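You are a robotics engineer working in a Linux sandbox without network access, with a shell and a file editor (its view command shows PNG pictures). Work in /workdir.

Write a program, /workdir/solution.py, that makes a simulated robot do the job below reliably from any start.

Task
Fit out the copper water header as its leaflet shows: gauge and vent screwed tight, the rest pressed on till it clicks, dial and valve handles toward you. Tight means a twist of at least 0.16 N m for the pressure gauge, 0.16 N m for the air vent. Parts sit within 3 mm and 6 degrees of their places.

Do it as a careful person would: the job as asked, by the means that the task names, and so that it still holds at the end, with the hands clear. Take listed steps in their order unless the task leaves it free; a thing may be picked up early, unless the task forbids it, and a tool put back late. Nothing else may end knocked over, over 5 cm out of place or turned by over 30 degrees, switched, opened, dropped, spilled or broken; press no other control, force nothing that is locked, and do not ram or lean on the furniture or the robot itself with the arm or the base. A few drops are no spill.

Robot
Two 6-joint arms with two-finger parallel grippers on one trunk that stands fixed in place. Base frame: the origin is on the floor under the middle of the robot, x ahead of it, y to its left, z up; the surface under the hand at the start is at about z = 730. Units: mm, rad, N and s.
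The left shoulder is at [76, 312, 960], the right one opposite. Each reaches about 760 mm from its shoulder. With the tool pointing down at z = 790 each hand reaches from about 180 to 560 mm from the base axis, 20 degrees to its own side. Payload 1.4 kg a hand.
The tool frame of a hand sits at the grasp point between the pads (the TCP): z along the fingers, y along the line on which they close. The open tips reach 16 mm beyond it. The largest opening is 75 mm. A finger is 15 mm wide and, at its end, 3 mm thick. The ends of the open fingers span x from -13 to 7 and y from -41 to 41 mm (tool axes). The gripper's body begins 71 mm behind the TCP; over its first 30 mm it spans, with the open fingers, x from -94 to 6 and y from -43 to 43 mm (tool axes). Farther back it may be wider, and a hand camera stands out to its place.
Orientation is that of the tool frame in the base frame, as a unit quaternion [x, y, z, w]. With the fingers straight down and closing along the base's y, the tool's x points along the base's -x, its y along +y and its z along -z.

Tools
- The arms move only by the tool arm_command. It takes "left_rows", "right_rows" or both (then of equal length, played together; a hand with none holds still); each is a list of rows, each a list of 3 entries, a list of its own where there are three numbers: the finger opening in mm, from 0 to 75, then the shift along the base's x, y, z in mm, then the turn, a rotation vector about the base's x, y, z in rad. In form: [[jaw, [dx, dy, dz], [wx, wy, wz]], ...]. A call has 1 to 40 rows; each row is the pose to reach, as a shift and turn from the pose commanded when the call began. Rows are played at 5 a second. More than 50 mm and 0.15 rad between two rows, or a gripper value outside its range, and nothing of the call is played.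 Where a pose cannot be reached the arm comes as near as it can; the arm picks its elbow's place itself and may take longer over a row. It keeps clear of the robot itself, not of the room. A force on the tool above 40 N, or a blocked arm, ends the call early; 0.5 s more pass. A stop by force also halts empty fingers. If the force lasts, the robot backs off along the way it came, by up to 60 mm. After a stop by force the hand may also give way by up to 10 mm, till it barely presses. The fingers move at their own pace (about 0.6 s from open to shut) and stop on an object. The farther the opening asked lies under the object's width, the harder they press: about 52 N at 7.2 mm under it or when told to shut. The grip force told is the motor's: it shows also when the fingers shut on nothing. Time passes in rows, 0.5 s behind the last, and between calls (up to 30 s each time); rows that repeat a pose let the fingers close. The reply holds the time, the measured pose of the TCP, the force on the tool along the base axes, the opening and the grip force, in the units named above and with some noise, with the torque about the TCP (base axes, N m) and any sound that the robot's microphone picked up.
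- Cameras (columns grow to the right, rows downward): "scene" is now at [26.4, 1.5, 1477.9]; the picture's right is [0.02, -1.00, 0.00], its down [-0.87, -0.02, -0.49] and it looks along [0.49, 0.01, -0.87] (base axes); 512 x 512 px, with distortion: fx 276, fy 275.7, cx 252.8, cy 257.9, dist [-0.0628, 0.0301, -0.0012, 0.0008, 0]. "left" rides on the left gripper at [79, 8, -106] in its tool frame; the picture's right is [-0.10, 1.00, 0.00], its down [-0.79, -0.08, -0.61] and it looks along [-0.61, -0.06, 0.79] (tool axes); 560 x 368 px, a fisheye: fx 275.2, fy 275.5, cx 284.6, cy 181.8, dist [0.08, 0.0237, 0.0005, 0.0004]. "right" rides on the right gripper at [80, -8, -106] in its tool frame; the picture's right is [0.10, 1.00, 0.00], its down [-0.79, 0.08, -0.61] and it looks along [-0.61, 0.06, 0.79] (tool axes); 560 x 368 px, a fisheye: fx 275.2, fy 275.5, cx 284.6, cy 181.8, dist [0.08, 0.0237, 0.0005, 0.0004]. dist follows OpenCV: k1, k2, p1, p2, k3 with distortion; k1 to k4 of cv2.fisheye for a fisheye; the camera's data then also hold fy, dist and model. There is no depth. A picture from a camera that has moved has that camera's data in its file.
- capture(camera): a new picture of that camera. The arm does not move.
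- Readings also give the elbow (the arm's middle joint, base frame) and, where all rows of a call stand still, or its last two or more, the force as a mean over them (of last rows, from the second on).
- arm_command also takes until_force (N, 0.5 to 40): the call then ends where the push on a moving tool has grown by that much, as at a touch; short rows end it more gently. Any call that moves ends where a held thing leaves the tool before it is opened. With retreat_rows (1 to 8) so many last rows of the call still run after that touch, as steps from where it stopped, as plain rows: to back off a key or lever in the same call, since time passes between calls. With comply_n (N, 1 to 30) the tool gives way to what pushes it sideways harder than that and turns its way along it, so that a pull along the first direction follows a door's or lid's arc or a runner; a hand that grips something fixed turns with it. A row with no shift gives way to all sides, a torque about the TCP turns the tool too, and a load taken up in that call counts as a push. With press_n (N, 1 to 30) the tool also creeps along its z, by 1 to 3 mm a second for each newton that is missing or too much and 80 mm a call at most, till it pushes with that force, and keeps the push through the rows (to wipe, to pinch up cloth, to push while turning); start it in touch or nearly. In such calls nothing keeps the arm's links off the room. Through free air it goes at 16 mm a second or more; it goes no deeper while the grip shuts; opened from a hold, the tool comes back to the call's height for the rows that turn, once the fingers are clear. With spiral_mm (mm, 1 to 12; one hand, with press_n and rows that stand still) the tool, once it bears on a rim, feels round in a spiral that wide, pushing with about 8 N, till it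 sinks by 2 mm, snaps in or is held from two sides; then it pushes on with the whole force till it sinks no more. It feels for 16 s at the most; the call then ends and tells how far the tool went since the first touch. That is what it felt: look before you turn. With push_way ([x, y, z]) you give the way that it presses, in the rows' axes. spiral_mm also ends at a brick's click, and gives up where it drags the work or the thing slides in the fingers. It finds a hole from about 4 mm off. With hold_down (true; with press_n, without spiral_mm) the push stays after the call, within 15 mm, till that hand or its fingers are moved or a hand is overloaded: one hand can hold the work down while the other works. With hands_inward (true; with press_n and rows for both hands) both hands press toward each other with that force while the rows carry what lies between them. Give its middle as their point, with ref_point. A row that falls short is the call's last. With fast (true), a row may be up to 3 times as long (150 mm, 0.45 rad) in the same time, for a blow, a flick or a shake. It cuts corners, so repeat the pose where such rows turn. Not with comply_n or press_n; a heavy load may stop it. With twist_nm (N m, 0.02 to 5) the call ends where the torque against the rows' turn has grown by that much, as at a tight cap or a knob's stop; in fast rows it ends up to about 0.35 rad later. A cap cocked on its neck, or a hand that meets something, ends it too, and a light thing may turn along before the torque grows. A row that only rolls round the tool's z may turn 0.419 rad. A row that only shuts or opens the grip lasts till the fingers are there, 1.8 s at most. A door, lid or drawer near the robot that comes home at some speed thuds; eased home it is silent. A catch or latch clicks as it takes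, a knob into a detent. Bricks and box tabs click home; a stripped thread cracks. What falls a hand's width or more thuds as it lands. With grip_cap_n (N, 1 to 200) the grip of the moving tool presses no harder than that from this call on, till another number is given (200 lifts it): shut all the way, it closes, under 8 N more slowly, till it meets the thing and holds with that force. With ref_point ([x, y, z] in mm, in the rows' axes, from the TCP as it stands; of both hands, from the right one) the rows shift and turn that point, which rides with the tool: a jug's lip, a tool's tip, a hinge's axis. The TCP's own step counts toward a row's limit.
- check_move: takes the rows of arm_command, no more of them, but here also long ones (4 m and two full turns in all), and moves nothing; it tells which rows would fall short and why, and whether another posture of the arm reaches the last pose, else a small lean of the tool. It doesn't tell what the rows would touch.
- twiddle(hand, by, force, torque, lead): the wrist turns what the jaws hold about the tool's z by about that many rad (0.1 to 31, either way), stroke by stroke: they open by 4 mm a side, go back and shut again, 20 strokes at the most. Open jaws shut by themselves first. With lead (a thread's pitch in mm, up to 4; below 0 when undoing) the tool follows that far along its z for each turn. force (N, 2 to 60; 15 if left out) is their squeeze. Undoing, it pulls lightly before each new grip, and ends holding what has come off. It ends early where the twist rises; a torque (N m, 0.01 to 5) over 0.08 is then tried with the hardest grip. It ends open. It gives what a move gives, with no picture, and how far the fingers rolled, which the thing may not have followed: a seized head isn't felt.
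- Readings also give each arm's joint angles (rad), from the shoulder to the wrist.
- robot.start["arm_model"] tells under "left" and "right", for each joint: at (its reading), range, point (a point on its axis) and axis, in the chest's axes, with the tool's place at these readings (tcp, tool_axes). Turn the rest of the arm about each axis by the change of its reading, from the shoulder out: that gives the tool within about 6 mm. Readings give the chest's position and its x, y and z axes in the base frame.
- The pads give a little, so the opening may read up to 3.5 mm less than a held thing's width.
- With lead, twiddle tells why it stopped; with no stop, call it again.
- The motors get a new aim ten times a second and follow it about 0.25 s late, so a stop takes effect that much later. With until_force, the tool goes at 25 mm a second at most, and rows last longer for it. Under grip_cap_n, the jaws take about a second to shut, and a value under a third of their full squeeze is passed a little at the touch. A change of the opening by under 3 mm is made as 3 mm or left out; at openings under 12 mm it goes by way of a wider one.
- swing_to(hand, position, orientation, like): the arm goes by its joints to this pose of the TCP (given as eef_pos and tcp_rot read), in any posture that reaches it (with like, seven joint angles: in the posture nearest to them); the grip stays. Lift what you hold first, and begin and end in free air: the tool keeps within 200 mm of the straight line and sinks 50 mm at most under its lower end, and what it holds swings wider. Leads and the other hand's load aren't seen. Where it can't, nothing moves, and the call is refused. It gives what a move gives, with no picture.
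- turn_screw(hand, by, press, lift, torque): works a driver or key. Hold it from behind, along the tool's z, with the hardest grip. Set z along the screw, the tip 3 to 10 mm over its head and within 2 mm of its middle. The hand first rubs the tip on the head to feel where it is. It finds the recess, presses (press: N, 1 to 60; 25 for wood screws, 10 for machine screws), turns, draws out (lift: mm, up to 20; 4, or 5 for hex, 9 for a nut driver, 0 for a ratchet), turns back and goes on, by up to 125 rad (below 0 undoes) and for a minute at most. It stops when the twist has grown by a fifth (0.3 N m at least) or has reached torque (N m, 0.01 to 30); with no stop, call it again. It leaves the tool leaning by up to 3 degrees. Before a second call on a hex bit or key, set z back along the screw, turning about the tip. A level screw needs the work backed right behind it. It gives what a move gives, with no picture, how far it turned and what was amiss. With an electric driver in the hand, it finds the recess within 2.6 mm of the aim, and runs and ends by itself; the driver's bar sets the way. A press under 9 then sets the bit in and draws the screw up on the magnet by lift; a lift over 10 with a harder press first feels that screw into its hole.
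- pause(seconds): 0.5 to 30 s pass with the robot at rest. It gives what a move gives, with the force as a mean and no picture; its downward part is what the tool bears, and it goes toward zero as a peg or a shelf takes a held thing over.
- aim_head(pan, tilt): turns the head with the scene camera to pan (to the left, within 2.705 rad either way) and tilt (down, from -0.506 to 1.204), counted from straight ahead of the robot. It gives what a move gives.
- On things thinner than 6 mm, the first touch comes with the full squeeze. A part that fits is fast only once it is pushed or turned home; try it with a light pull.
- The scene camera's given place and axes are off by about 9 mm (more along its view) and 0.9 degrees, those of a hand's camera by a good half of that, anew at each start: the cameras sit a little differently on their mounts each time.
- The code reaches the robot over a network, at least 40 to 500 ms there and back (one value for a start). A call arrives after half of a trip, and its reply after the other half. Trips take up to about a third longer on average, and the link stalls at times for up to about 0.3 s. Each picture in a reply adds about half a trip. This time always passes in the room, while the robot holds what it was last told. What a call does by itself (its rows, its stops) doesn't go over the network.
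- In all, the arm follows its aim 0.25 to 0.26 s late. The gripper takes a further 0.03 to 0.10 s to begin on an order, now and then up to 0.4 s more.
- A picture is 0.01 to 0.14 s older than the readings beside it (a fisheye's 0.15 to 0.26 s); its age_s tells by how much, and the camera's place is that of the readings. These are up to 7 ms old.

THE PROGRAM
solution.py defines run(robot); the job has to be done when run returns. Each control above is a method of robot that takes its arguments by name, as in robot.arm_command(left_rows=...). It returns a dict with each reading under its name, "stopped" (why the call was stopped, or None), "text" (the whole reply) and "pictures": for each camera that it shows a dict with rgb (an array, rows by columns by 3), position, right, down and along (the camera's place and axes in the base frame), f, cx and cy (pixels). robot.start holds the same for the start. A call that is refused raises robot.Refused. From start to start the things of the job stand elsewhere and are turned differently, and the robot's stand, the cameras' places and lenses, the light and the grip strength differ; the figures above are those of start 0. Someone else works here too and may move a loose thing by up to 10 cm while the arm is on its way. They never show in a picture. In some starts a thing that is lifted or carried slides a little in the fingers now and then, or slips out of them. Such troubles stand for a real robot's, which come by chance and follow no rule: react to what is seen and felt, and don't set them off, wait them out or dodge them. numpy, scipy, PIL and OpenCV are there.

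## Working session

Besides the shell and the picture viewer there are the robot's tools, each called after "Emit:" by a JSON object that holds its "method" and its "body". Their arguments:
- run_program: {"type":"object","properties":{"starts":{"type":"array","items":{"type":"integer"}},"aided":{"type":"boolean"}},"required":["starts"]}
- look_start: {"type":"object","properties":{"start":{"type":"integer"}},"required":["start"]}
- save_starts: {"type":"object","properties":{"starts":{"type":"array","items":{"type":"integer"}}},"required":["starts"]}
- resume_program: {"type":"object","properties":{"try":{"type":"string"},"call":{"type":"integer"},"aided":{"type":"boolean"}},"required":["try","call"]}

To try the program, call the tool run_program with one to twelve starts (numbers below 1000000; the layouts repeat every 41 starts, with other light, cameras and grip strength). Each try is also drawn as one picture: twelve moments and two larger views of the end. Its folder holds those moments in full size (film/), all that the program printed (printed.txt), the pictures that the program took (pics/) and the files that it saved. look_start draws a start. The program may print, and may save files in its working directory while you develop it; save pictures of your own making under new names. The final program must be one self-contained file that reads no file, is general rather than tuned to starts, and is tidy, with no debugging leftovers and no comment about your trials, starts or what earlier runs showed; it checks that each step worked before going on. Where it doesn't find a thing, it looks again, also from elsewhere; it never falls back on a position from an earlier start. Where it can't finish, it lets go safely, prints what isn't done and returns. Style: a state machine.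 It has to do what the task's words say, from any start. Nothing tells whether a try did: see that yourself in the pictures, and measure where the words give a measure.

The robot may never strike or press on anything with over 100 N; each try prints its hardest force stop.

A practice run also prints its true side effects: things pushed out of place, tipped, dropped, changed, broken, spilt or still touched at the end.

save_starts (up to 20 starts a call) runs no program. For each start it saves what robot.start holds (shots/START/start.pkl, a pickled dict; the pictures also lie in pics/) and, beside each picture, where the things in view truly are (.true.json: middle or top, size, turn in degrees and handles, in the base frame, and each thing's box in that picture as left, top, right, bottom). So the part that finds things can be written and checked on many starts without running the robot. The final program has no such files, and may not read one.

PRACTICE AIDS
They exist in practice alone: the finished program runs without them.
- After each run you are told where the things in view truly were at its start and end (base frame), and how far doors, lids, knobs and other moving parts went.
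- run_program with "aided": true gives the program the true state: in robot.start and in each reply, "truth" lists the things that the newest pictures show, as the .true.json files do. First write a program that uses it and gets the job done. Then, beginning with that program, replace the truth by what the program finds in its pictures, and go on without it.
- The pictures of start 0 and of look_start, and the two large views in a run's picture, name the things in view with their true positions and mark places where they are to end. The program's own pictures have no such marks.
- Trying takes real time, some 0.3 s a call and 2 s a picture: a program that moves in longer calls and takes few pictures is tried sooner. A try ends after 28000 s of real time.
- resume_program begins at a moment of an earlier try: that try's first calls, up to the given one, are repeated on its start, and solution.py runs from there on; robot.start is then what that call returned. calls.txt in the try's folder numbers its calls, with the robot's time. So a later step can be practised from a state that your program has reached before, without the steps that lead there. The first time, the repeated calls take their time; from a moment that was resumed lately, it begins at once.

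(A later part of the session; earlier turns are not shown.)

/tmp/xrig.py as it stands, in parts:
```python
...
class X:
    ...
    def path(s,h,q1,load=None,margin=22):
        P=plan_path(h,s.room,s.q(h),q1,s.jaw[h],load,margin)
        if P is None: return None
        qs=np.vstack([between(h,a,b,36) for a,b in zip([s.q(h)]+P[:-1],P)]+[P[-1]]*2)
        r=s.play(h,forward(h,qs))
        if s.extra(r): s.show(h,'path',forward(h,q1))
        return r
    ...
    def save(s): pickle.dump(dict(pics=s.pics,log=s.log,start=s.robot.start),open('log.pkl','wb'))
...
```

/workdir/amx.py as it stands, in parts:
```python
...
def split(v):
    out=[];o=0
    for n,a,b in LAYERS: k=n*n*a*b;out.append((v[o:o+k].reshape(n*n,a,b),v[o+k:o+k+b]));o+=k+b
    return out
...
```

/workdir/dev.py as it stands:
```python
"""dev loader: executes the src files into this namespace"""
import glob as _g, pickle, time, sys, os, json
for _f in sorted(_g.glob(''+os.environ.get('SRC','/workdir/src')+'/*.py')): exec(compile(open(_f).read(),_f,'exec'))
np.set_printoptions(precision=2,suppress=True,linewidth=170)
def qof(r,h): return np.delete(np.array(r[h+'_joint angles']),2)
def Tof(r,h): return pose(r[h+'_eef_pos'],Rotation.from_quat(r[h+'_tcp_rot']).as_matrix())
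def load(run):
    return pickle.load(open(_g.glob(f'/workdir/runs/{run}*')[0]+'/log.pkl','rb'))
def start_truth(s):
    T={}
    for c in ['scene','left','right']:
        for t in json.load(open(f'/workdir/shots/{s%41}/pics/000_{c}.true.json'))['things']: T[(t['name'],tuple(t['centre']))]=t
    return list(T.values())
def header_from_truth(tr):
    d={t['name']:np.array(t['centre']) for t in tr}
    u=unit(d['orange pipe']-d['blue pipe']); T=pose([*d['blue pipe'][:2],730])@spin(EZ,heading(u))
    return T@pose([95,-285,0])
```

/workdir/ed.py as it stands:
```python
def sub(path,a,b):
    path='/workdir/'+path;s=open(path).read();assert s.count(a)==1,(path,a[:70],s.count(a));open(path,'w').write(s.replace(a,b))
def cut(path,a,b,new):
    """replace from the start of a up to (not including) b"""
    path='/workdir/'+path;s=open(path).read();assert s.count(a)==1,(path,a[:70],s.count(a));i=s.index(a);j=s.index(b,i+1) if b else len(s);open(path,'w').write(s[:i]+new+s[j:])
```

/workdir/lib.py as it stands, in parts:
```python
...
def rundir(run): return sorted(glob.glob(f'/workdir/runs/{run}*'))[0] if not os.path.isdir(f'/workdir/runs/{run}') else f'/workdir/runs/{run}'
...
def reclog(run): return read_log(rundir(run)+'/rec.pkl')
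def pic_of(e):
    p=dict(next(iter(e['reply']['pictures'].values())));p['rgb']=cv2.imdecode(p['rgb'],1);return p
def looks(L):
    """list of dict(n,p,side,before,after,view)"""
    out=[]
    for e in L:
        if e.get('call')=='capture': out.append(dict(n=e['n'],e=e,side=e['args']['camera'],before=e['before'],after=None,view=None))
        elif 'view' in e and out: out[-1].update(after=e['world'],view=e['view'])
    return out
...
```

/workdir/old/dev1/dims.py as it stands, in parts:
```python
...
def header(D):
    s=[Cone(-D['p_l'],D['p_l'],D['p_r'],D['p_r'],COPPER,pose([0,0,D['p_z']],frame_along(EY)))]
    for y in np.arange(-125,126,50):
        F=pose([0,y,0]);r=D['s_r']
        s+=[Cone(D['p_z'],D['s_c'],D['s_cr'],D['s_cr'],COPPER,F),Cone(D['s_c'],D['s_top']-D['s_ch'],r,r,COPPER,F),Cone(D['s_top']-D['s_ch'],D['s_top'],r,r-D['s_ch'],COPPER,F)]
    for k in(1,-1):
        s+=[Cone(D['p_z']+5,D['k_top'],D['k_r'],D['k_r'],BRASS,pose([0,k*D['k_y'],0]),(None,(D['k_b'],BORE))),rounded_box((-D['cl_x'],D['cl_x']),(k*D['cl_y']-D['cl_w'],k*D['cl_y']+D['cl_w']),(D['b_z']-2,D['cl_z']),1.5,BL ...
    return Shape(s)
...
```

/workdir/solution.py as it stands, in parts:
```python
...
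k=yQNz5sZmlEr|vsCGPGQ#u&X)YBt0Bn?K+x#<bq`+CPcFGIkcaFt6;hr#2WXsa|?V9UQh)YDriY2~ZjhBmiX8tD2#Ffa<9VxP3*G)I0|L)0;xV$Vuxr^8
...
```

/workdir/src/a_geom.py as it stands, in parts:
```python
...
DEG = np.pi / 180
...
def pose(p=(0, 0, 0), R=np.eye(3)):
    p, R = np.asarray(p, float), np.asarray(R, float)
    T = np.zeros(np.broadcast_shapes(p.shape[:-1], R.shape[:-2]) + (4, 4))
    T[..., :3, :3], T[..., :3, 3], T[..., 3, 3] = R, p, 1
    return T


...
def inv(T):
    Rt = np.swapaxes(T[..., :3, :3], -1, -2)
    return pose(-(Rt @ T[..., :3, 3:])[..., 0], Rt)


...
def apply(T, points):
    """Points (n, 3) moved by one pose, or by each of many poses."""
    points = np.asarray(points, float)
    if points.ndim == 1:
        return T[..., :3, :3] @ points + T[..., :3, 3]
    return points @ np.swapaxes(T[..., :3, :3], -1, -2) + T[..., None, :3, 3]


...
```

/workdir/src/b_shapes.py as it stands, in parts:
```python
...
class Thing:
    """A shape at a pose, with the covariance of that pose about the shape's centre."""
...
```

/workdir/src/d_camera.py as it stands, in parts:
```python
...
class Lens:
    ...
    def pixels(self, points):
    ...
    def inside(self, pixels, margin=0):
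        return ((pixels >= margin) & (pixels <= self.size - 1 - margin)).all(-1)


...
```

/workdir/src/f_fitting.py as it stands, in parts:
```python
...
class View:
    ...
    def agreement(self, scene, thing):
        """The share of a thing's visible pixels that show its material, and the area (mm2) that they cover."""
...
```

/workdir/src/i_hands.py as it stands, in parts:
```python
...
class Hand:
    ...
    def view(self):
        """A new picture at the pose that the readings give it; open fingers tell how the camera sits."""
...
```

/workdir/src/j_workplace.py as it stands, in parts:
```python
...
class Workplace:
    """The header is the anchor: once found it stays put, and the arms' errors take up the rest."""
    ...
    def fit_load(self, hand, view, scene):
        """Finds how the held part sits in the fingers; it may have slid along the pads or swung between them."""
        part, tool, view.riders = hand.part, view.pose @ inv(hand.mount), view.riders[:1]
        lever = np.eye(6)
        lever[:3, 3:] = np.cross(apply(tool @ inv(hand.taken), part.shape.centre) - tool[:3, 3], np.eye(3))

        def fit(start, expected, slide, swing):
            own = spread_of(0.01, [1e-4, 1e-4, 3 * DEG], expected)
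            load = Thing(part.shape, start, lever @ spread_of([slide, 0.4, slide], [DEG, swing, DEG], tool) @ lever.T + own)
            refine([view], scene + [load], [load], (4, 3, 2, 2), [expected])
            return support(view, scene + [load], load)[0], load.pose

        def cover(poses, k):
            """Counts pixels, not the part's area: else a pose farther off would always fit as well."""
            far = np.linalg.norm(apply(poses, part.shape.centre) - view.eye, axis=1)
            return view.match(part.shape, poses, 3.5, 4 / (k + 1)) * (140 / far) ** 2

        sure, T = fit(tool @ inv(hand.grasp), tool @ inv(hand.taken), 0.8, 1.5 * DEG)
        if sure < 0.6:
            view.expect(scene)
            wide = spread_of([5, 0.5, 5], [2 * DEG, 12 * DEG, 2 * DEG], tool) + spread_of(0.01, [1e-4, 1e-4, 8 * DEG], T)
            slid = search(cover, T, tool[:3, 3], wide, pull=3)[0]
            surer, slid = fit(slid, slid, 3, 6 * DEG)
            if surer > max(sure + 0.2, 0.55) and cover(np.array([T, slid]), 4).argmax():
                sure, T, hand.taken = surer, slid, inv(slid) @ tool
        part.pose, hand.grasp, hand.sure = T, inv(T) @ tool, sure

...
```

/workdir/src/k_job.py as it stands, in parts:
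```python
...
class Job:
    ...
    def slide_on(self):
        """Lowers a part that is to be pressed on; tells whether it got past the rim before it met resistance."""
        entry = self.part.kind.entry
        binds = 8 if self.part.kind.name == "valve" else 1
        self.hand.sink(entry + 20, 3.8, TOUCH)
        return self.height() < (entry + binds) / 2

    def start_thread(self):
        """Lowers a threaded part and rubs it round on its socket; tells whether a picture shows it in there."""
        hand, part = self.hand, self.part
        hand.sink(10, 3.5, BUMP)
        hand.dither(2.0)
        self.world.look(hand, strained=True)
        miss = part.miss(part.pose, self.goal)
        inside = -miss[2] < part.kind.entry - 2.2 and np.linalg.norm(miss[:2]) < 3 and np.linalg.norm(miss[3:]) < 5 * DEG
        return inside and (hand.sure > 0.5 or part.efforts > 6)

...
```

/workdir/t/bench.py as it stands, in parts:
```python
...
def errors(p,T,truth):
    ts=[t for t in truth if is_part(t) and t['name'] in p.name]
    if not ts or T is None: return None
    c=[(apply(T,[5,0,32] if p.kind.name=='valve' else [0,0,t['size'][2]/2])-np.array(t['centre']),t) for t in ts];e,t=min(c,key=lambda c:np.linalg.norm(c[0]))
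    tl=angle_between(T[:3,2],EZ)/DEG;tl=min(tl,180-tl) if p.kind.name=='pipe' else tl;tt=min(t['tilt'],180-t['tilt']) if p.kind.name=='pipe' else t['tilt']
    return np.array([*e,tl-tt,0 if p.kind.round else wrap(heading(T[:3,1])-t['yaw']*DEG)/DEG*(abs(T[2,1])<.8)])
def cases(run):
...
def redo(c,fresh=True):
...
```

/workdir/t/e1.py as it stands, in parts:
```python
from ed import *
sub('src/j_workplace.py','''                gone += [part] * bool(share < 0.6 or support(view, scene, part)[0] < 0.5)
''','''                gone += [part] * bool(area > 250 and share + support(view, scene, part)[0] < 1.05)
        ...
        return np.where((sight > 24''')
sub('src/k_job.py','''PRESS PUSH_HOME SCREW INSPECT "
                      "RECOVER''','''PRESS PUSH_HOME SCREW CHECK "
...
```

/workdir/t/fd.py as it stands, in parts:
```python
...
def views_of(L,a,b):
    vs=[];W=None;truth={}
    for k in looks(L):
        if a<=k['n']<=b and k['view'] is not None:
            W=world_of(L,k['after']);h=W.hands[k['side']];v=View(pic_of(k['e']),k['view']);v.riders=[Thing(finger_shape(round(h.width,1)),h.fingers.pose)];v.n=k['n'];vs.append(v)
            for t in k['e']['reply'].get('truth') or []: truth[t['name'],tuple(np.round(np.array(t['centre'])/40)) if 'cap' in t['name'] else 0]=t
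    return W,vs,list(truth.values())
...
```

```bash
cd /workdir; cat src/h_grasps.py; cat t/sl.py t/fp.py
```

```text
# --------------------------------------------------------------------------
# Grasps, and the hand-overs by way of the bench that bring a part to its place.
# --------------------------------------------------------------------------

PLAY = 13.0  # mm by which the fingers open wider than the part
# Where the usual way to close in on a part fails: with less play, or askew, so that the fingers swing the part round.
SHIFTS = [(7, 0)] + [(play, side * skew * DEG) for play, skew in ((17, 11), (24, 23), (38, 38)) for side in (1, -1)]


def circle(count):
    return np.arange(count) * 2 * np.pi / count


def lying(height, roll=0.0):
    """A part on its side, with its axis along x at this height."""
    return pose([0, 0, height]) @ spin(EY, np.pi / 2) @ spin(EZ, roll)


class Kind:
    """A kind of part: its shape, how it rests, and the tool's poses in its frame that hold it.

    A hold is (frame, azimuths, width, pad): the pad's point (x, z) goes to the frame's origin, and the
    fingers close across the frame's z.  Plain holds serve for all; makeshifts only fetch a part.
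    The entry is how far above its place the part first meets what takes it."""

    def __init__(self, name, shape, length, entry, rests, holds, makeshifts):
        self.name, self.shape, self.entry = name, shape, entry
        self.threaded, self.round = name in ("vent", "gauge"), name in ("vent", "cap", "pipe")
        self.twins = spin(EZ, circle(32 if self.round else 1))
        self.middle, self.reversal = np.array([0, 0, length / 2]), pose([0, 0, length]) @ spin(EX, np.pi)
        self.rests = np.array([pose(-apply(T, self.middle) * [1, 1, 0]) @ T for T in [np.eye(4)] + rests])
        points, found = shape.surface(1.5)[0].astype(np.float32), []
        for plain, group in ((True, holds), (False, makeshifts)):
            for frame, azimuths, width, (x, z) in group:
                for G in frame @ tool_axes(*grid(azimuths, circle(48 if plain else 96))) @ pose([-x, 0, -z]):
                    contact = self._contact(apply(inv(G).astype(np.float32), points), width)
                    if contact > (10 if plain else 6):
                        found.append((G, width, plain, 4 / contact + (0 if plain else 1 + max(z - 9, 0) / 2)))
        self.grasps, self.widths, self.plain, self.flaws = map(np.array, zip(*found))

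    @staticmethod
    def _contact(points, width):
        """The length along which the pads bear on the part, or 0 if anything else is in their way."""
        x, y, z = points[:, 0], np.abs(points[:, 1]), points[:, 2]
        inset = np.minimum(np.minimum(FINGER_TIP - z, FINGER_FRONT - x), x - np.interp(z, FINGER_Z, FINGER_BACK))
        bearing = points[(inset > 0) & (y > width / 2 - 1.5) & (z > -12)]
        if len(bearing) < 6 or z.min() < -54 or (y[inset > -2] > width / 2 + 0.5).any():
            return 0.0
        return np.hypot(np.ptp(bearing[:, 0]), np.ptp(bearing[:, 2]))

    def load(self, grasp):
        """Balls in the tool's frame that cover the part."""
        points = apply(inv(grasp), self.shape.surface(8)[0])
        return np.column_stack([points, np.full(len(points), 0.5)])

    def awkwardness(self, grasps):
        """What it costs to set the part on with these grasps: the hand is to be steep and to see its foot and handle."""
        lean = angle_between(grasps[:, :3, 2], -EZ)
        sight = angle_between(apply(grasps, CAMERA) - self.middle, EZ)
        costs = lean ** 2 / 2 + 6 * (lean > 49 * DEG) + 2.5 * np.maximum(45 * DEG - sight, 0)
        costs += (self.name == "valve") * 0.3 * heading(apply(grasps, CAMERA)) ** 2
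        return np.where((sight > 24 * DEG) & (lean < 80 * DEG), costs, np.inf)

    def turned(self, rest, count):
        """A rest in so many headings, or in one if they are all alike."""
        return spin(EZ, circle(1 if self.round and abs(rest[2, 2]) > 0.9 else count)) @ rest


@lru_cache(None)
def kind_of(name):
    def at(height, axis=EZ):
        return pose([0, 0, height], frame_along(axis, EZ if axis is EX else EX))

    def inverted(length):
        return pose([0, 0, length]) @ spin(EY, np.pi)

    def by_ends(length):
        return pose([0, 0, length / 2]) @ spin(EX, np.pi / 2)

    deep, tip, shallow, edge = (-2.0, -2.0), (1.7, 8.5), (1.7, 10.5), (1.7, 12.0)
    one = [0.0]
    if name == "valve":
        return Kind(name, valve_shape(RED), 64, 21, [lying(13, 67.5 * DEG), lying(13, -67.5 * DEG), inverted(64)],
                    [(at(5), circle(16), 26, tip), (at(58.5), circle(16), 26, tip), (at(55), circle(16), 26, deep)],
                    [(at(z), circle(32), 26, pad) for z in (4, 60) for pad in (shallow, edge)]
                    + [(by_ends(64), one, 64, pad) for pad in (tip, (1.7, 14.0), (1.7, 18.0))])
    if name == "cap":
        return Kind(name, cap_shape(), 30, 21, [lying(13), inverted(30)], [(at(z), one, 26, tip) for z in (15, 19)],
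                    [(at(z), one, 26, pad) for z in (15, 24) for pad in (tip, edge)]
                    + [(by_ends(30), one, 30, pad) for pad in (tip, edge)])
    if name == "pipe":
        return Kind(name, pipe_shape(RED), 90, 22, [lying(7.7)],
                    [(at(z), one, 15.5, pad) for z in (60, 76) for pad in (shallow, deep)],
                    [(at(z), one, 15.5, edge) for z in (15, 45, 75)])
    if name == "vent":
        return Kind(name, vent_shape(), 72, 10, [lying(16)], [(at(46), one, 31.8, pad) for pad in ((1.7, 6.0), deep)],
                    [(at(z), one, 31.8, pad) for z in (33, 54) for pad in (tip, shallow)]
                    + [(at(z), one, 20.5, pad) for z in (10, 14) for pad in (tip, shallow)])
    case, faces = pose([0, 0, 51], frame_along(EX, EZ)), [np.pi / 2, -np.pi / 2]
    return Kind(name, gauge_shape(), 75, 10, [lying(11), lying(11, np.pi)],
                [(at(51), [0, np.pi], 47.8, pad) for pad in (shallow, (0.0, 5.0))] + [(at(57), faces, 22, (0.0, 2.0))],
                [(case, circle(32), 47.8, pad) for pad in (shallow, (1.7, 15.0), (1.7, 19.0))]
                + [(at(51), faces, 22, (1.7, z)) for z in (10, 25)]
                + [(at(z), circle(16), 20.5, pad) for z in (11, 16) for pad in (tip, shallow)])


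def jaw_for(width, play=PLAY):
    """The opening with which the fingers pass over a part."""
    return min(width + play, OPEN)


def skewed(tools, skew, part_pose):
    """Tool poses turned about their fingertips, such that a lying part will swing or a standing one tip."""
    axes = unit(np.cross(tools[..., :3, 1], EZ)) if abs(part_pose[2, 2]) > 0.9 else EZ
    tips = pose(apply(tools, [1.7, 0, 8.5]))
    return tips @ pose(R=turn(skew * axes)) @ inv(tips) @ tools


def tool_costs(arm, room, T, jaw, lift=30, slack=0.0):
    """What it costs to stand at the tool poses T and to rise from them by lift; inf where it can't be done."""
    costs = np.full(len(T), np.inf)
    lowest = apply(T, [[85, 0, -116], [-78, 0, -80]])[..., 2].min(-1)
    k = np.flatnonzero((T[:, 2, 2] < 0.2 + slack / 20) & (np.abs(T[:, 2, 1]) < 0.6) & (lowest > BENCH_Z + 23 - slack))
    (q, ok), (high, ok_high) = arm.solve(T[k]), arm.solve(raised(T[k], lift))
    ok = np.minimum(ok, ok_high) + slack / 100
    good = (ok > 0.025) & (np.abs(q - high).max(-1) < 1)
    k, q, high, ok = k[good], q[good], high[good], ok[good]
    for some in np.array_split(np.arange(len(k)), len(k) // 1500 + 1) if len(k) else ():
        gap = room.clearance(arm, q[some], jaw) + slack
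        near = (gap > 0.5) & (T[k[some], 0, 3] < 400)
        gap[near] = np.minimum(gap[near], 10 * (body_gap(arm.side, high[some[near]], jaw) + slack))
        costs[k[some]] = np.where(gap > 0.5, 4 / (np.abs(gap) + 0.5) + 0.05 / ok[some], np.inf)
    return costs + 4 * np.abs(T[:, 2, 1])


def hold_costs(arm, room, kind, poses, grasps, jaws, lift=30, slack=0.0, skew=0.0):
    """For the part at each pose and each grasp: the cost, and the tool's pose (a round part offers many)."""
    T = (poses[:, None] @ kind.twins)[:, :, None] @ grasps
    T, costs = skewed(T, skew, poses[0]) if skew else T, np.full(T.shape[:3], np.inf)
    for jaw in set(jaws):
        k = jaws == jaw
        costs[:, :, k] = tool_costs(arm, room, T[:, :, k].reshape(-1, 4, 4), jaw, lift, slack).reshape(-1, T.shape[1], k.sum())
    best = costs.argmin(1)
    return costs.min(1), np.take_along_axis(T, best[:, None, :, None, None], 1)[:, 0]


def kind_costs(arm, room, kind, poses, chosen, lift=30, play=PLAY, skew=0.0):
    """hold_costs for some of the kind's own grasps, with their flaws."""
    jaws = np.array([jaw_for(width, play) for width in kind.widths[chosen]])
    costs, tools = hold_costs(arm, room, kind, poses, kind.grasps[chosen], jaws, lift, 0, skew)
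    return costs + kind.flaws[chosen] + 2 * (play != PLAY) + 8 * abs(skew), tools


class Route:
    """The carries that bring a part to its place, by way of rests on the bench where need be.

    With no place to go to yet (an errand), the part has to be put down on a steady rest."""

    def __init__(self, arms, room, kind, place, spots, errand=False):
        self.arms, self.room, self.kind, self.place, self.spots, self.errand = arms, room, kind, place, spots, errand
        rests = np.vstack([kind.turned(rest, 16) for rest in kind.rests if rest[2, 2] > -0.9])
        self.rests = (pose(spots)[:, None] @ rests).reshape(-1, 4, 4)
        upright = self.rests[:, 2, 2] > 0.9
        self.tolls = 1.5 + 1.0 * (kind.round & ~upright)
        self.shaky = upright & (kind.name not in ("valve", "cap"))
        self.table = {side: np.full((len(self.rests), len(kind.grasps)), np.nan, np.float32) for side in arms}
        awkward = np.where(kind.plain, kind.awkwardness(kind.grasps), np.inf)
        usable, self.finals, self.levels = np.isfinite(awkward), {}, []
        for side, arm in arms.items():
            self.finals[side] = awkward.copy()
            self.finals[side][usable] += kind_costs(arm, room, kind, place[None], usable, kind.entry + 24)[0][0]

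    def _costs(self, side, rows, columns):
        """The table of each rest's cost for each grasp, worked out as far as it is asked for."""
        rows, columns, table = np.flatnonzero(rows), np.flatnonzero(columns), self.table[side]
        unknown = np.isnan(table[np.ix_(rows, columns)])
        rows, columns = rows[unknown.any(1)], columns[unknown.any(0)]
        count = min(len(rows), len(rows) * len(columns) * len(self.kind.twins) // 40000 + 1)
        for some in np.array_split(rows, count) if len(rows) else ():
            table[np.ix_(some, columns)] = kind_costs(self.arms[side], self.room, self.kind, self.rests[some], columns)[0]
        return np.nan_to_num(table, nan=np.inf, posinf=np.inf)

    def _remaining(self, depth):
        """For each rest, the cost of going on from it with at most so many more put-downs."""
        while len(self.levels) <= depth:
            ahead = dict(self.finals)
            for side in self.arms if self.levels else ():
                onward = self._costs(side, np.isfinite(self.levels[-1]), self.kind.plain) + self.levels[-1][:, None]
                ahead[side] = np.minimum(ahead[side], onward.min(0))
            self.levels.append(self.tolls + np.min(
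                [(self._costs(s, self.tolls > 0, np.isfinite(ahead[s])) + ahead[s]).min(1) for s in self.arms], 0))
        return np.where(self.errand & self.shaky, np.inf, self.levels[depth])

    def first(self, picks):
        """Given each arm's cost of each grasp: the best route's cost, and the arm and grasp that begin it."""
        totals = {side: picks[side] + (np.inf if self.errand else self.finals[side]) for side in self.arms}
        for depth in range(3 if len(self.rests) else 0):
            if min(t.min() for t in totals.values()) < (5, 9, np.inf)[depth]:
                break
            left = self._remaining(depth)
            for side in self.arms:
                onward = self._costs(side, np.isfinite(left), np.isfinite(picks[side])) + left[:, None]
                totals[side] = np.minimum(totals[side], picks[side] + onward.min(0))
        side = min(totals, key=lambda s: totals[s].min())
        return totals[side].min(), side, totals[side].argmin()

    def goal(self, side, grasp, jaw, may_set_on):
        """Where the part, as it is held now, goes next: its pose there, and whether that is its place."""
        def costs_at(poses, lift=30):
            costs, tools = hold_costs(self.arms[side], self.room, self.kind, poses, grasp[None], np.array([jaw]), lift, 2)
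            return costs[:, 0], tools[:, 0] @ inv(grasp)

        options = []
        if may_set_on and not self.errand:
            costs, poses = costs_at(self.place[None], self.kind.entry + 24)
            options.append((costs[0] + self.kind.awkwardness(grasp[None])[0], poses[0], True))
        if len(self.rests) and (self.levels or not options or not np.isfinite(options[0][0])):
            costs, poses = costs_at(self.rests)
            costs = costs + np.minimum(self._remaining(max(len(self.levels) - 1, 0)), 30 + 9 * self.shaky)
            options.append((costs.min(), poses[costs.argmin()], False))
            # If it fits no rest, it is laid down as flat as the hand can bring it.
            T = tool_axes(*grid(circle(12), np.arange(-30, 91, 15) * DEG)) @ inv(grasp)
            T = pose(-apply(T, self.kind.middle) * [1, 1, 0]) @ T
            T = pose(np.outer(-apply(T, self.kind.shape.surface(4)[0])[..., 2].min(1), EZ)) @ T
            T = (pose(self.spots)[:, None] @ T).reshape(-1, 4, 4)
            costs = tool_costs(self.arms[side], self.room, T @ grasp, jaw) + 40 + (apply(T, self.kind.middle)[:, 2] - BENCH_Z)
            options.append((costs.min(), T[costs.argmin()], False))
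        cost, goal, final = min(options, key=lambda option: option[0], default=(np.inf, None, False))
        return (goal, final) if np.isfinite(cost) else (None, False)


def turning_tool(centre, azimuth, lean):
    """The tool with which a threaded part is turned, its pads at centre."""
    return pose(centre) @ tool_axes(azimuth, lean) @ pose([0, 0, -2])


def stroke_range(arm, room, centre, jaw):
    """The cost, the tool's lean and its first and last azimuth for the best clockwise strokes round an upright axis."""
    azimuths, best = heading(centre - shoulder(arm.side)) + np.arange(120, -121, -4) * DEG, (np.inf, 0, 0, 0)
    for lean in np.arange(0, 57, 7) * DEG:
        q, ok = arm.solve(turning_tool(centre, azimuths, lean))
        ok = np.minimum(ok, arm.solve(turning_tool(centre + 8 * EZ, azimuths, lean))[1])
        good = np.concatenate([[0], (ok > 0.06) & (room.clearance(arm, q, jaw) > 4), [0]])
        for first, end in np.flatnonzero(np.diff(good)).reshape(-1, 2):
            span = azimuths[first] - azimuths[end - 1]
            if span > 91 * DEG:
                wanted = (184 if span > 183 * DEG else 92) * DEG
                middle = (azimuths[first] + azimuths[end - 1]) / 2
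                best = min(best, (np.pi / wanted + 3 * lean - 0.3 * span, lean, middle + wanted / 2, middle - wanted / 2))
    return best


def pushing_tools(point):
    """Tool poses in which the lowest corner of the shut fingertips is at a point."""
    T = tool_axes(*grid(circle(36), np.arange(12, 56, 6) * DEG))
    return pose(point) @ T @ pose([1.5 - FINGER_FRONT, 0, -FINGER_TIP])
"""sl.py RUN... : looks in which the wide in-hand search was accepted, or the held part is badly off"""
from bench import *
for run in sys.argv[1:]:
    prev=None
    for c in cases(run):
        e=c['old'];S=e['world'];h=S['hands'][c['side']];b=c['cap']['before']['hands'][c['side']]
        if h['part'] is None or b['part'] is None: prev=None;continue
        i=h['part'] if isinstance(h['part'],int) else c['cur'];p=P[i];D=c['H']@inv(S['header']);truth=c['cap']['reply'].get('truth') or []
        tool=S['parts'][i]['pose']@h['rest']['grasp']
        new=errors(p,D@S['parts'][i]['pose'],truth);old=errors(p,D@tool@inv(b['rest']['grasp']),truth)
        if new is None: continue
        moved=np.linalg.norm(rotvec_of(inv(h['rest']['grasp'])@b['rest']['grasp']))/DEG
        wide=moved>3 or np.linalg.norm(new[:3]-old[:3])>2.5
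        bad=np.linalg.norm(new[:3])>4.5 or abs(new[3])>4
        if wide or (bad and not prev): print(run[9:],c['n'],c['caller'],p.name,'WIDE' if wide else 'bad','v%.2f h%.2f'%(e['sure'],h['rest']['sure']),'old',old.round(0),'new',new.round(0),'%.0f°'%moved)
        prev=bad
"""fp.py RUN... : parts that the world has at a wrong pose for some looks (against the newest truth), and losses"""
from bench import *
for run in sys.argv[1:]:
    st=int(rundir(run).split('start')[1]);L=reclog(run);H=header_from_truth(start_truth(st));known={};out=[];was={};prev=None;lost=[]
    for t in start_truth(st): known.setdefault(t['name'],[]).append(t)
    for e in L:
        if e.get('call')=='capture':
            tr=[t for t in e['reply'].get('truth') or [] if is_part(t)]
            for nm in set(t['name'] for t in tr):
                ts=[t for t in tr if t['name']==nm];old=known.get(nm,[])
                if nm=='stop cap' and len(ts)==1 and len(old)==2: ts.append(max(old,key=lambda o:np.linalg.norm(np.array(o['centre'])-ts[0]['centre'])))
                known[nm]=ts
        if 'world' not in e or e['world']['header'] is None: continue
        S=e['world'];D=H@inv(S['header']);held=[h['part'] for h in S['hands'].values()]
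        for i,(p,d) in enumerate(zip(P,S['parts'])):
            if i in held: continue
            er=None if d['pose'] is None else errors(p,D@d['pose'],sum(known.values(),[]));s='lost' if er is None else 'bad' if np.linalg.norm(er[:3])>8 or abs(er[3])>15 or abs(er[4])>20 else 'ok'
            if s!=was.get(i,'lost'):
                if s!='ok' or i in was: out.append('%d %s %s'%(e['n'],p.name.replace('pressure ','').replace(' stop',''),s)+(str(er.round(0).astype(int).tolist()).replace(' ','') if s=='bad' else ''))
                was[i]=s
    print(run[9:],'; '.join(out))
```

```bash
cd /workdir; cat > /tmp/e.py <<'E'
from ed import *
sub('src/j_workplace.py','''        sure, T = fit(tool @ inv(hand.grasp), tool @ inv(hand.taken), 0.8, 1.5 * DEG)
''','''        def explained(T):
            """How much of the picture shows the part as it would look at this pose."""
            load = Thing(part.shape, T)
            return np.prod(view.agreement(scene + [load], load)) / np.sum((load.centre - view.eye) ** 2)

        sure, T = fit(tool @ inv(hand.grasp), tool @ inv(hand.taken), 0.8, 1.5 * DEG)
''')
sub('src/j_workplace.py','''            if surer > max(sure + 0.2, 0.55) and cover(np.array([T, slid]), 4).argmax():
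''','''            DBG(sure,surer,explained(slid)/explained(T),cover(np.array([T, slid]), 4),T,slid)
            if surer > max(sure + 0.2, 0.55) and explained(slid) > (1.1 if sure > 0.35 else 1) * explained(T):
''')
sub('src/k_job.py','''        entry = self.part.kind.entry
        binds = 8 if self.part.kind.name == "valve" else 1
''','''        entry = self.part.kind.entry
        binds = 1 if self.part.kind.name == "cap" else 8
''')
sub('src/k_job.py','hand.sure > 0.5 or part.efforts > 6','hand.sure > 0.3 or part.efforts > 6')
E
PYTHONPATH=. ./py /tmp/e.py; cat > t/fl.py <<'E'
from bench import *
import dev
Workplace.find=lambda *a,**k:False
want={}
for s in sys.argv[1:]: r,n=s.split(':');want.setdefault(r,[]).append(int(n))
for r,ns in want.items():
    for c in cases('045_start'+r):
        if c['n'] in ns:
            got=[];dev.DBG=lambda *a:got.append(a)
            W,hand,part,v=redo(c,False);D=c['H']@inv(W.header.pose);tr=c['cap']['reply'].get('truth') or []
            print(r,c['n'],part.name,'h%.2f'%hand.sure,errors(part,D@part.pose,tr).round(1),*(['| %.2f %.2f x%.2f'%got[0][:3],got[0][3].round(0),errors(part,D@got[0][4],tr).round(0),errors(part,D@got[0][5],tr).round(0)] if got else []))
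E
sed -i '1i import sys;sys.path.insert(0,"/workdir/t")' t/fl.py; ./py t/fl.py 138:1096 146:1448 149:716 154:373 154:500 155:1297 161:713 126:958 137:1036 143:1774 148:839 154:659 148:33 149:57 149:59 146:335 155:1360; cat lab2e.txt
```

```text
138 1096 blue valve h0.75 [ 0.6 -0.7  2.1 -1.4  2. ]
146 335 inner stop cap h0.58 [-0.2  5.2  8.2  6.   0. ] | 0.58 0.92 x0.99 [264. 279.] [-0.  5.  8.  6.  0.] [1. 2. 3. 7. 0.]
146 1448 red valve h0.76 [-0.2  1.2 -0.2 -1.1  1.2]
149 57 pressure gauge h0.41 [  2.9  -0.2  -3.7 -11.5  -7.2] | 0.41 0.22 x1.45 [393. 899.] [  3.  -0.  -4. -12.  -7.] [ 3. -5.  0. 30. -6.]
149 59 pressure gauge h0.38 [  0.8   2.8  -1.2 -11.9  -2. ] | 0.38 0.17 x1.50 [454. 938.] [  1.   3.  -1. -12.  -2.] [ 1.  3. -8. 25. -1.]
149 716 red valve h0.66 [ 0.4  0.4  0.7 -0.7  2.4]
154 373 orange valve h0.76 [-0.   0.5  0.7 -1.   0.7]
154 500 blue valve h0.68 [-0.1  0.3  0.1 -0.9  0.5]
154 659 white pipe h0.68 [-0.8  1.4  0.1  0.7  0. ]
155 1297 red valve h0.61 [ 0.8  0.3  0.8 -1.4  0.6]
155 1360 white valve h0.47 [-0.9 -0.   5.7  0.4 -4.4] | 0.47 0.71 x0.99 [173. 190.] [-1. -0.  6.  0. -4.] [-1.  1.  2.  1. -8.]
161 713 blue valve h0.73 [-0.1 -0.2 -0.1  0.2  1.6]
126 958 red pipe h0.82 [ 1.4 -1.1 -1.6  0.3  0. ]
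137 1036 white pipe h0.76 [ 1.4 -0.9 -1.6 -0.1  0. ]
143 1774 white pipe h0.92 [ 0.7  0.5 -0.8  0.3  0. ]
148 33 pressure gauge h0.81 [-0.3 -0.2 -0.4  0.8  0.7] | 0.45 0.81 x1.17 [2119. 2355.] [  1.  -1. -10. -16.   4.] [-0. -0. -0.  1.  1.]
148 839 white pipe h0.96 [ 0.8 -0.4  0.  -0.5  0. ]cat: lab2e.txt: No such file or directory
```

```bash
cd /workdir; ps aux | grep -E "lab2" | grep -v grep | cut -c1-150; tail -2 lab2d.txt
```

```text
045_start149 181 of 213 bad 0 283s
045_start155 221 of 292 bad 0 226s
```

```bash
cd /workdir; ps -u agent -o pid,etime,args | cut -c1-120 | tail -8; cat > /tmp/e.py <<'E'
from ed import *
sub('src/j_workplace.py','''        def explained(T):
            """How much of the picture shows the part as it would look at this pose."""
            load = Thing(part.shape, T)
            return np.prod(view.agreement(scene + [load], load)) / np.sum((load.centre - view.eye) ** 2)

''','')
sub('src/j_workplace.py','''            DBG(sure,surer,explained(slid)/explained(T),cover(np.array([T, slid]), 4),T,slid)
            if surer > max(sure + 0.2, 0.55) and explained(slid) > (1.1 if sure > 0.35 else 1) * explained(T):
''','''            if surer > max(sure + 0.2, 0.55) and cover(np.array([T, slid]), 4).argmax():
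''')
E
PYTHONPATH=. ./py /tmp/e.py
```

```text
 3836       03:53 bash /dev/fd/3
 4182       00:00 sleep 3
 4187       00:00 bash /dev/fd/3
 4188       00:00 bash /dev/fd/3
 4190       00:00 ps -u agent -o pid,etime,args
 4191       00:00 cut -c1-120
 4192       00:00 tail -8
```

```bash
cd /workdir; time ./py t/fd.py 045_start143:gauge:0:30 045_start154:gauge:0:30 "045_start125:white valve:0:30" "045_start126:white valve:0:30" 045_start129:gauge:0:30 045_start137:gauge:0:30 045_start146:gauge:0:30
```

```text
045_start143:gauge:0:30 found False 6s False
   val 1643 err [-8.18 -0.56  6.15 20.67 21.65] edges [0.31 0.49 0.41] faces [0.83 0.84 0.88]
   val 1527 err [-20.24 -15.96  -5.17  13.97 143.85] edges [0.38 0.42 0.45] faces [0.89 0.76 0.69]
045_start154:gauge:0:30 found True 3s [ 0.51 -0.91 -1.55  0.39 -0.99]
   val 1389 err [ 0.51 -0.91 -1.55  0.39 -0.99] edges [0.69 0.69 0.47] faces [0.96 0.94 0.74]
045_start125:white valve:0:30 found True 5s [-0.46 -0.5   0.11  0.   -0.  ]
   val 724 err [ 0.63 -1.23 -1.59  0.79 -0.  ] edges [0.72 0.63] faces [0.84 0.81]
   val 722 err [-0.24 -0.59 -0.05  1.27 -0.  ] edges [0.7  0.65] faces [0.83 0.79]
   val 148 err [-27.76 711.63  24.07 -67.34 -79.19] edges [0.   0.23 0.24] faces [0.   0.61 0.6 ]
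045_start126:white valve:0:30 found True 5s [-0.99  0.77  0.12 -0.01 -0.  ]
   val 702 err [-0.46  0.58 -1.25  0.67 -0.  ] edges [0.57 0.62 0.59] faces [0.8  0.8  0.79]
   val 671 err [-1.06  0.29 -0.04  0.24  0.  ] edges [0.56 0.59 0.62] faces [0.76 0.76 0.78]
045_start129:gauge:0:30 found True 4s [-1.11 -0.45 -2.56  6.56  0.62]
   val 1527 err [-1.11 -0.45 -2.56  6.56  0.62] edges [0.8  0.83 0.84] faces [0.94 0.9  0.9 ]
   val 1435 err [-15.9   -5.57  -4.97  11.    70.42] edges [0.72 0.78 0.48] faces [0.97 0.87 0.82]
045_start137:gauge:0:30 found False 4s False
   val 1026 err [  12.87  -17.84    2.63   25.64 -155.73] edges [0.34 0.39 0.66] faces [0.61 0.81 0.65]
   val 895 err [  14.67  -14.93   -7.34   19.85 -151.42] edges [0.27 0.12 0.42] faces [0.63 0.64 0.61]
   val 624 err [ 25.11   3.53  -6.92  18.89 -51.33] edges [0.22 0.06 0.37] faces [0.48 0.63 0.43]
045_start146:gauge:0:30 found False 4s False
   val 738 err [-36.86 -37.77  -1.36  -0.24  -1.73] edges [0.   0.98 0.82] faces [0.   0.96 0.88]
   val 592 err [ -23.55    3.29   -1.9    -0.58 -114.96] edges [0.51 0.59 0.  ] faces [0.8  0.77 0.  ]
   val 591 err [ -23.73   13.08   -0.17   -0.01 -157.67] edges [0.73 0.28 0.  ] faces [0.79 0.74 0.  ]
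real	0m52.578s
user	0m50.148s
sys	0m0.742s
```

```bash
cd /workdir; cat t/at.py; cat > t/gv.py <<'E'
"""gv.py RUN:name:from:to ... : nearest views of a part: picture, materials, and the best fit"""
import sys;sys.path.insert(0,'/workdir/t')
from fd import *
PAL=np.array([[60,90,60],[150,120,80],[200,200,230],[120,0,120],[255,120,0],[255,230,0],[0,0,0],[255,0,0],[0,0,255],[255,255,255],[0,200,200]],float)
rows=[]
for spec in sys.argv[1:]:
    run,name,a,b=spec.split(':');L=reclog(run);st=int(rundir(run).split('start')[1]);H=header_from_truth(start_truth(st));K={k['n']:k for k in looks(L)}
    W,vs,truth=views_of(L,int(a),int(b));t=[t for t in truth if name in t['name']][0];c=apply(W.header.pose@inv(H),t['centre']);print(spec,t['centre'],t['tilt'],t['yaw'])
    vs=sorted([v for v in vs if v.lens.inside(v.pixels(c),10)],key=lambda v:np.linalg.norm(v.eye-c))[:3];row=[]
    for v in vs:
        q=v.pixels(c);h=int(55*275/np.linalg.norm(v.eye-c));print('  ',v.n,q.round(),np.linalg.norm(v.eye-c).round())
        for im in(pic_of(K[v.n]['e'])['rgb'],(v.shares@PAL/255).astype(np.uint8)): row.append(cv2.resize(cv2.getRectSubPix(im,(2*h,2*h),tuple(q)),(210,210),interpolation=cv2.INTER_CUBIC))
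    rows.append(np.hstack(row+[row[0]*0]*(6-len(row))))
Image.fromarray(np.vstack(rows)).save('v/a.png')
E
./py t/gv.py 045_start143:gauge:0:30 045_start137:gauge:0:30 045_start146:gauge:0:30 045_start129:gauge:0:30
```

```text
"""at.py cols half spec... : spec = RUN:name:from:to[:max] ; raw and painted crops round a thing's true place"""
from lib import *
cols,half=int(sys.argv[1]),int(sys.argv[2]);ims=[]
for spec in sys.argv[3:]:
    run,name,a,b,*mx=spec.split(':');L=reclog(run);st=int(rundir(run).split('start')[1]);H=header_from_truth(start_truth(st));got=[]
    for k in looks(L):
        if not int(a)<=k['n']<=int(b) or k['view'] is None: continue
        ts=[t for t in k['e']['reply'].get('truth') or [] if name in t['name']]
        if not ts: continue
        p=pic_of(k['e']);v=Cam(p,k['view']);c=apply(k['after']['header']@inv(H),ts[0]['centre']);px=v.pixels(c)
        if not v.lens.inside(px,5): continue
        got.append((np.linalg.norm(c-v.eye),k['n'],p['rgb'],px))
    if mx: got=sorted(sorted(got,key=lambda g:g[0])[:int(mx[0])],key=lambda g:g[1])
    for d,n,rgb,px in got:
        for im in (rgb,paint(material_shares(rgb))):
            im=cv2.getRectSubPix(im,(2*half,2*half),(float(px[0]),float(px[1])));im=np.ascontiguousarray(cv2.resize(im,(190,190),interpolation=cv2.INTER_CUBIC)[::-1,::-1]);cv2.putText(im,'%d:%d %d'%(st,n,d),(2,12),0,.45,(0,255,255),1);ims.append(im)
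montage(ims,cols,'a',False)
045_start143:gauge:0:30 [512.0, -238.0, 746.0] 76 -37.0
   23 [335.  47.] 281.0
   17 [112.  29.] 329.0
   21 [296. 231.] 365.0
045_start137:gauge:0:30 [226.0, -77.0, 749.0] 69 -20.0
   21 [335.  68.] 289.0
   10 [180. 159.] 330.0
   23 [471.  64.] 353.0
045_start146:gauge:0:30 [265.0, -207.0, 741.0] 90 -129.0
   30 [285. 146.] 186.0
   27 [357. 160.] 197.0
   19 [187.  23.] 307.0
045_start129:gauge:0:30 [565.0, -130.0, 747.0] 81 -17.0
   29 [305. 154.] 149.0
   27 [300. 122.] 173.0
   25 [324.  39.] 266.0
```

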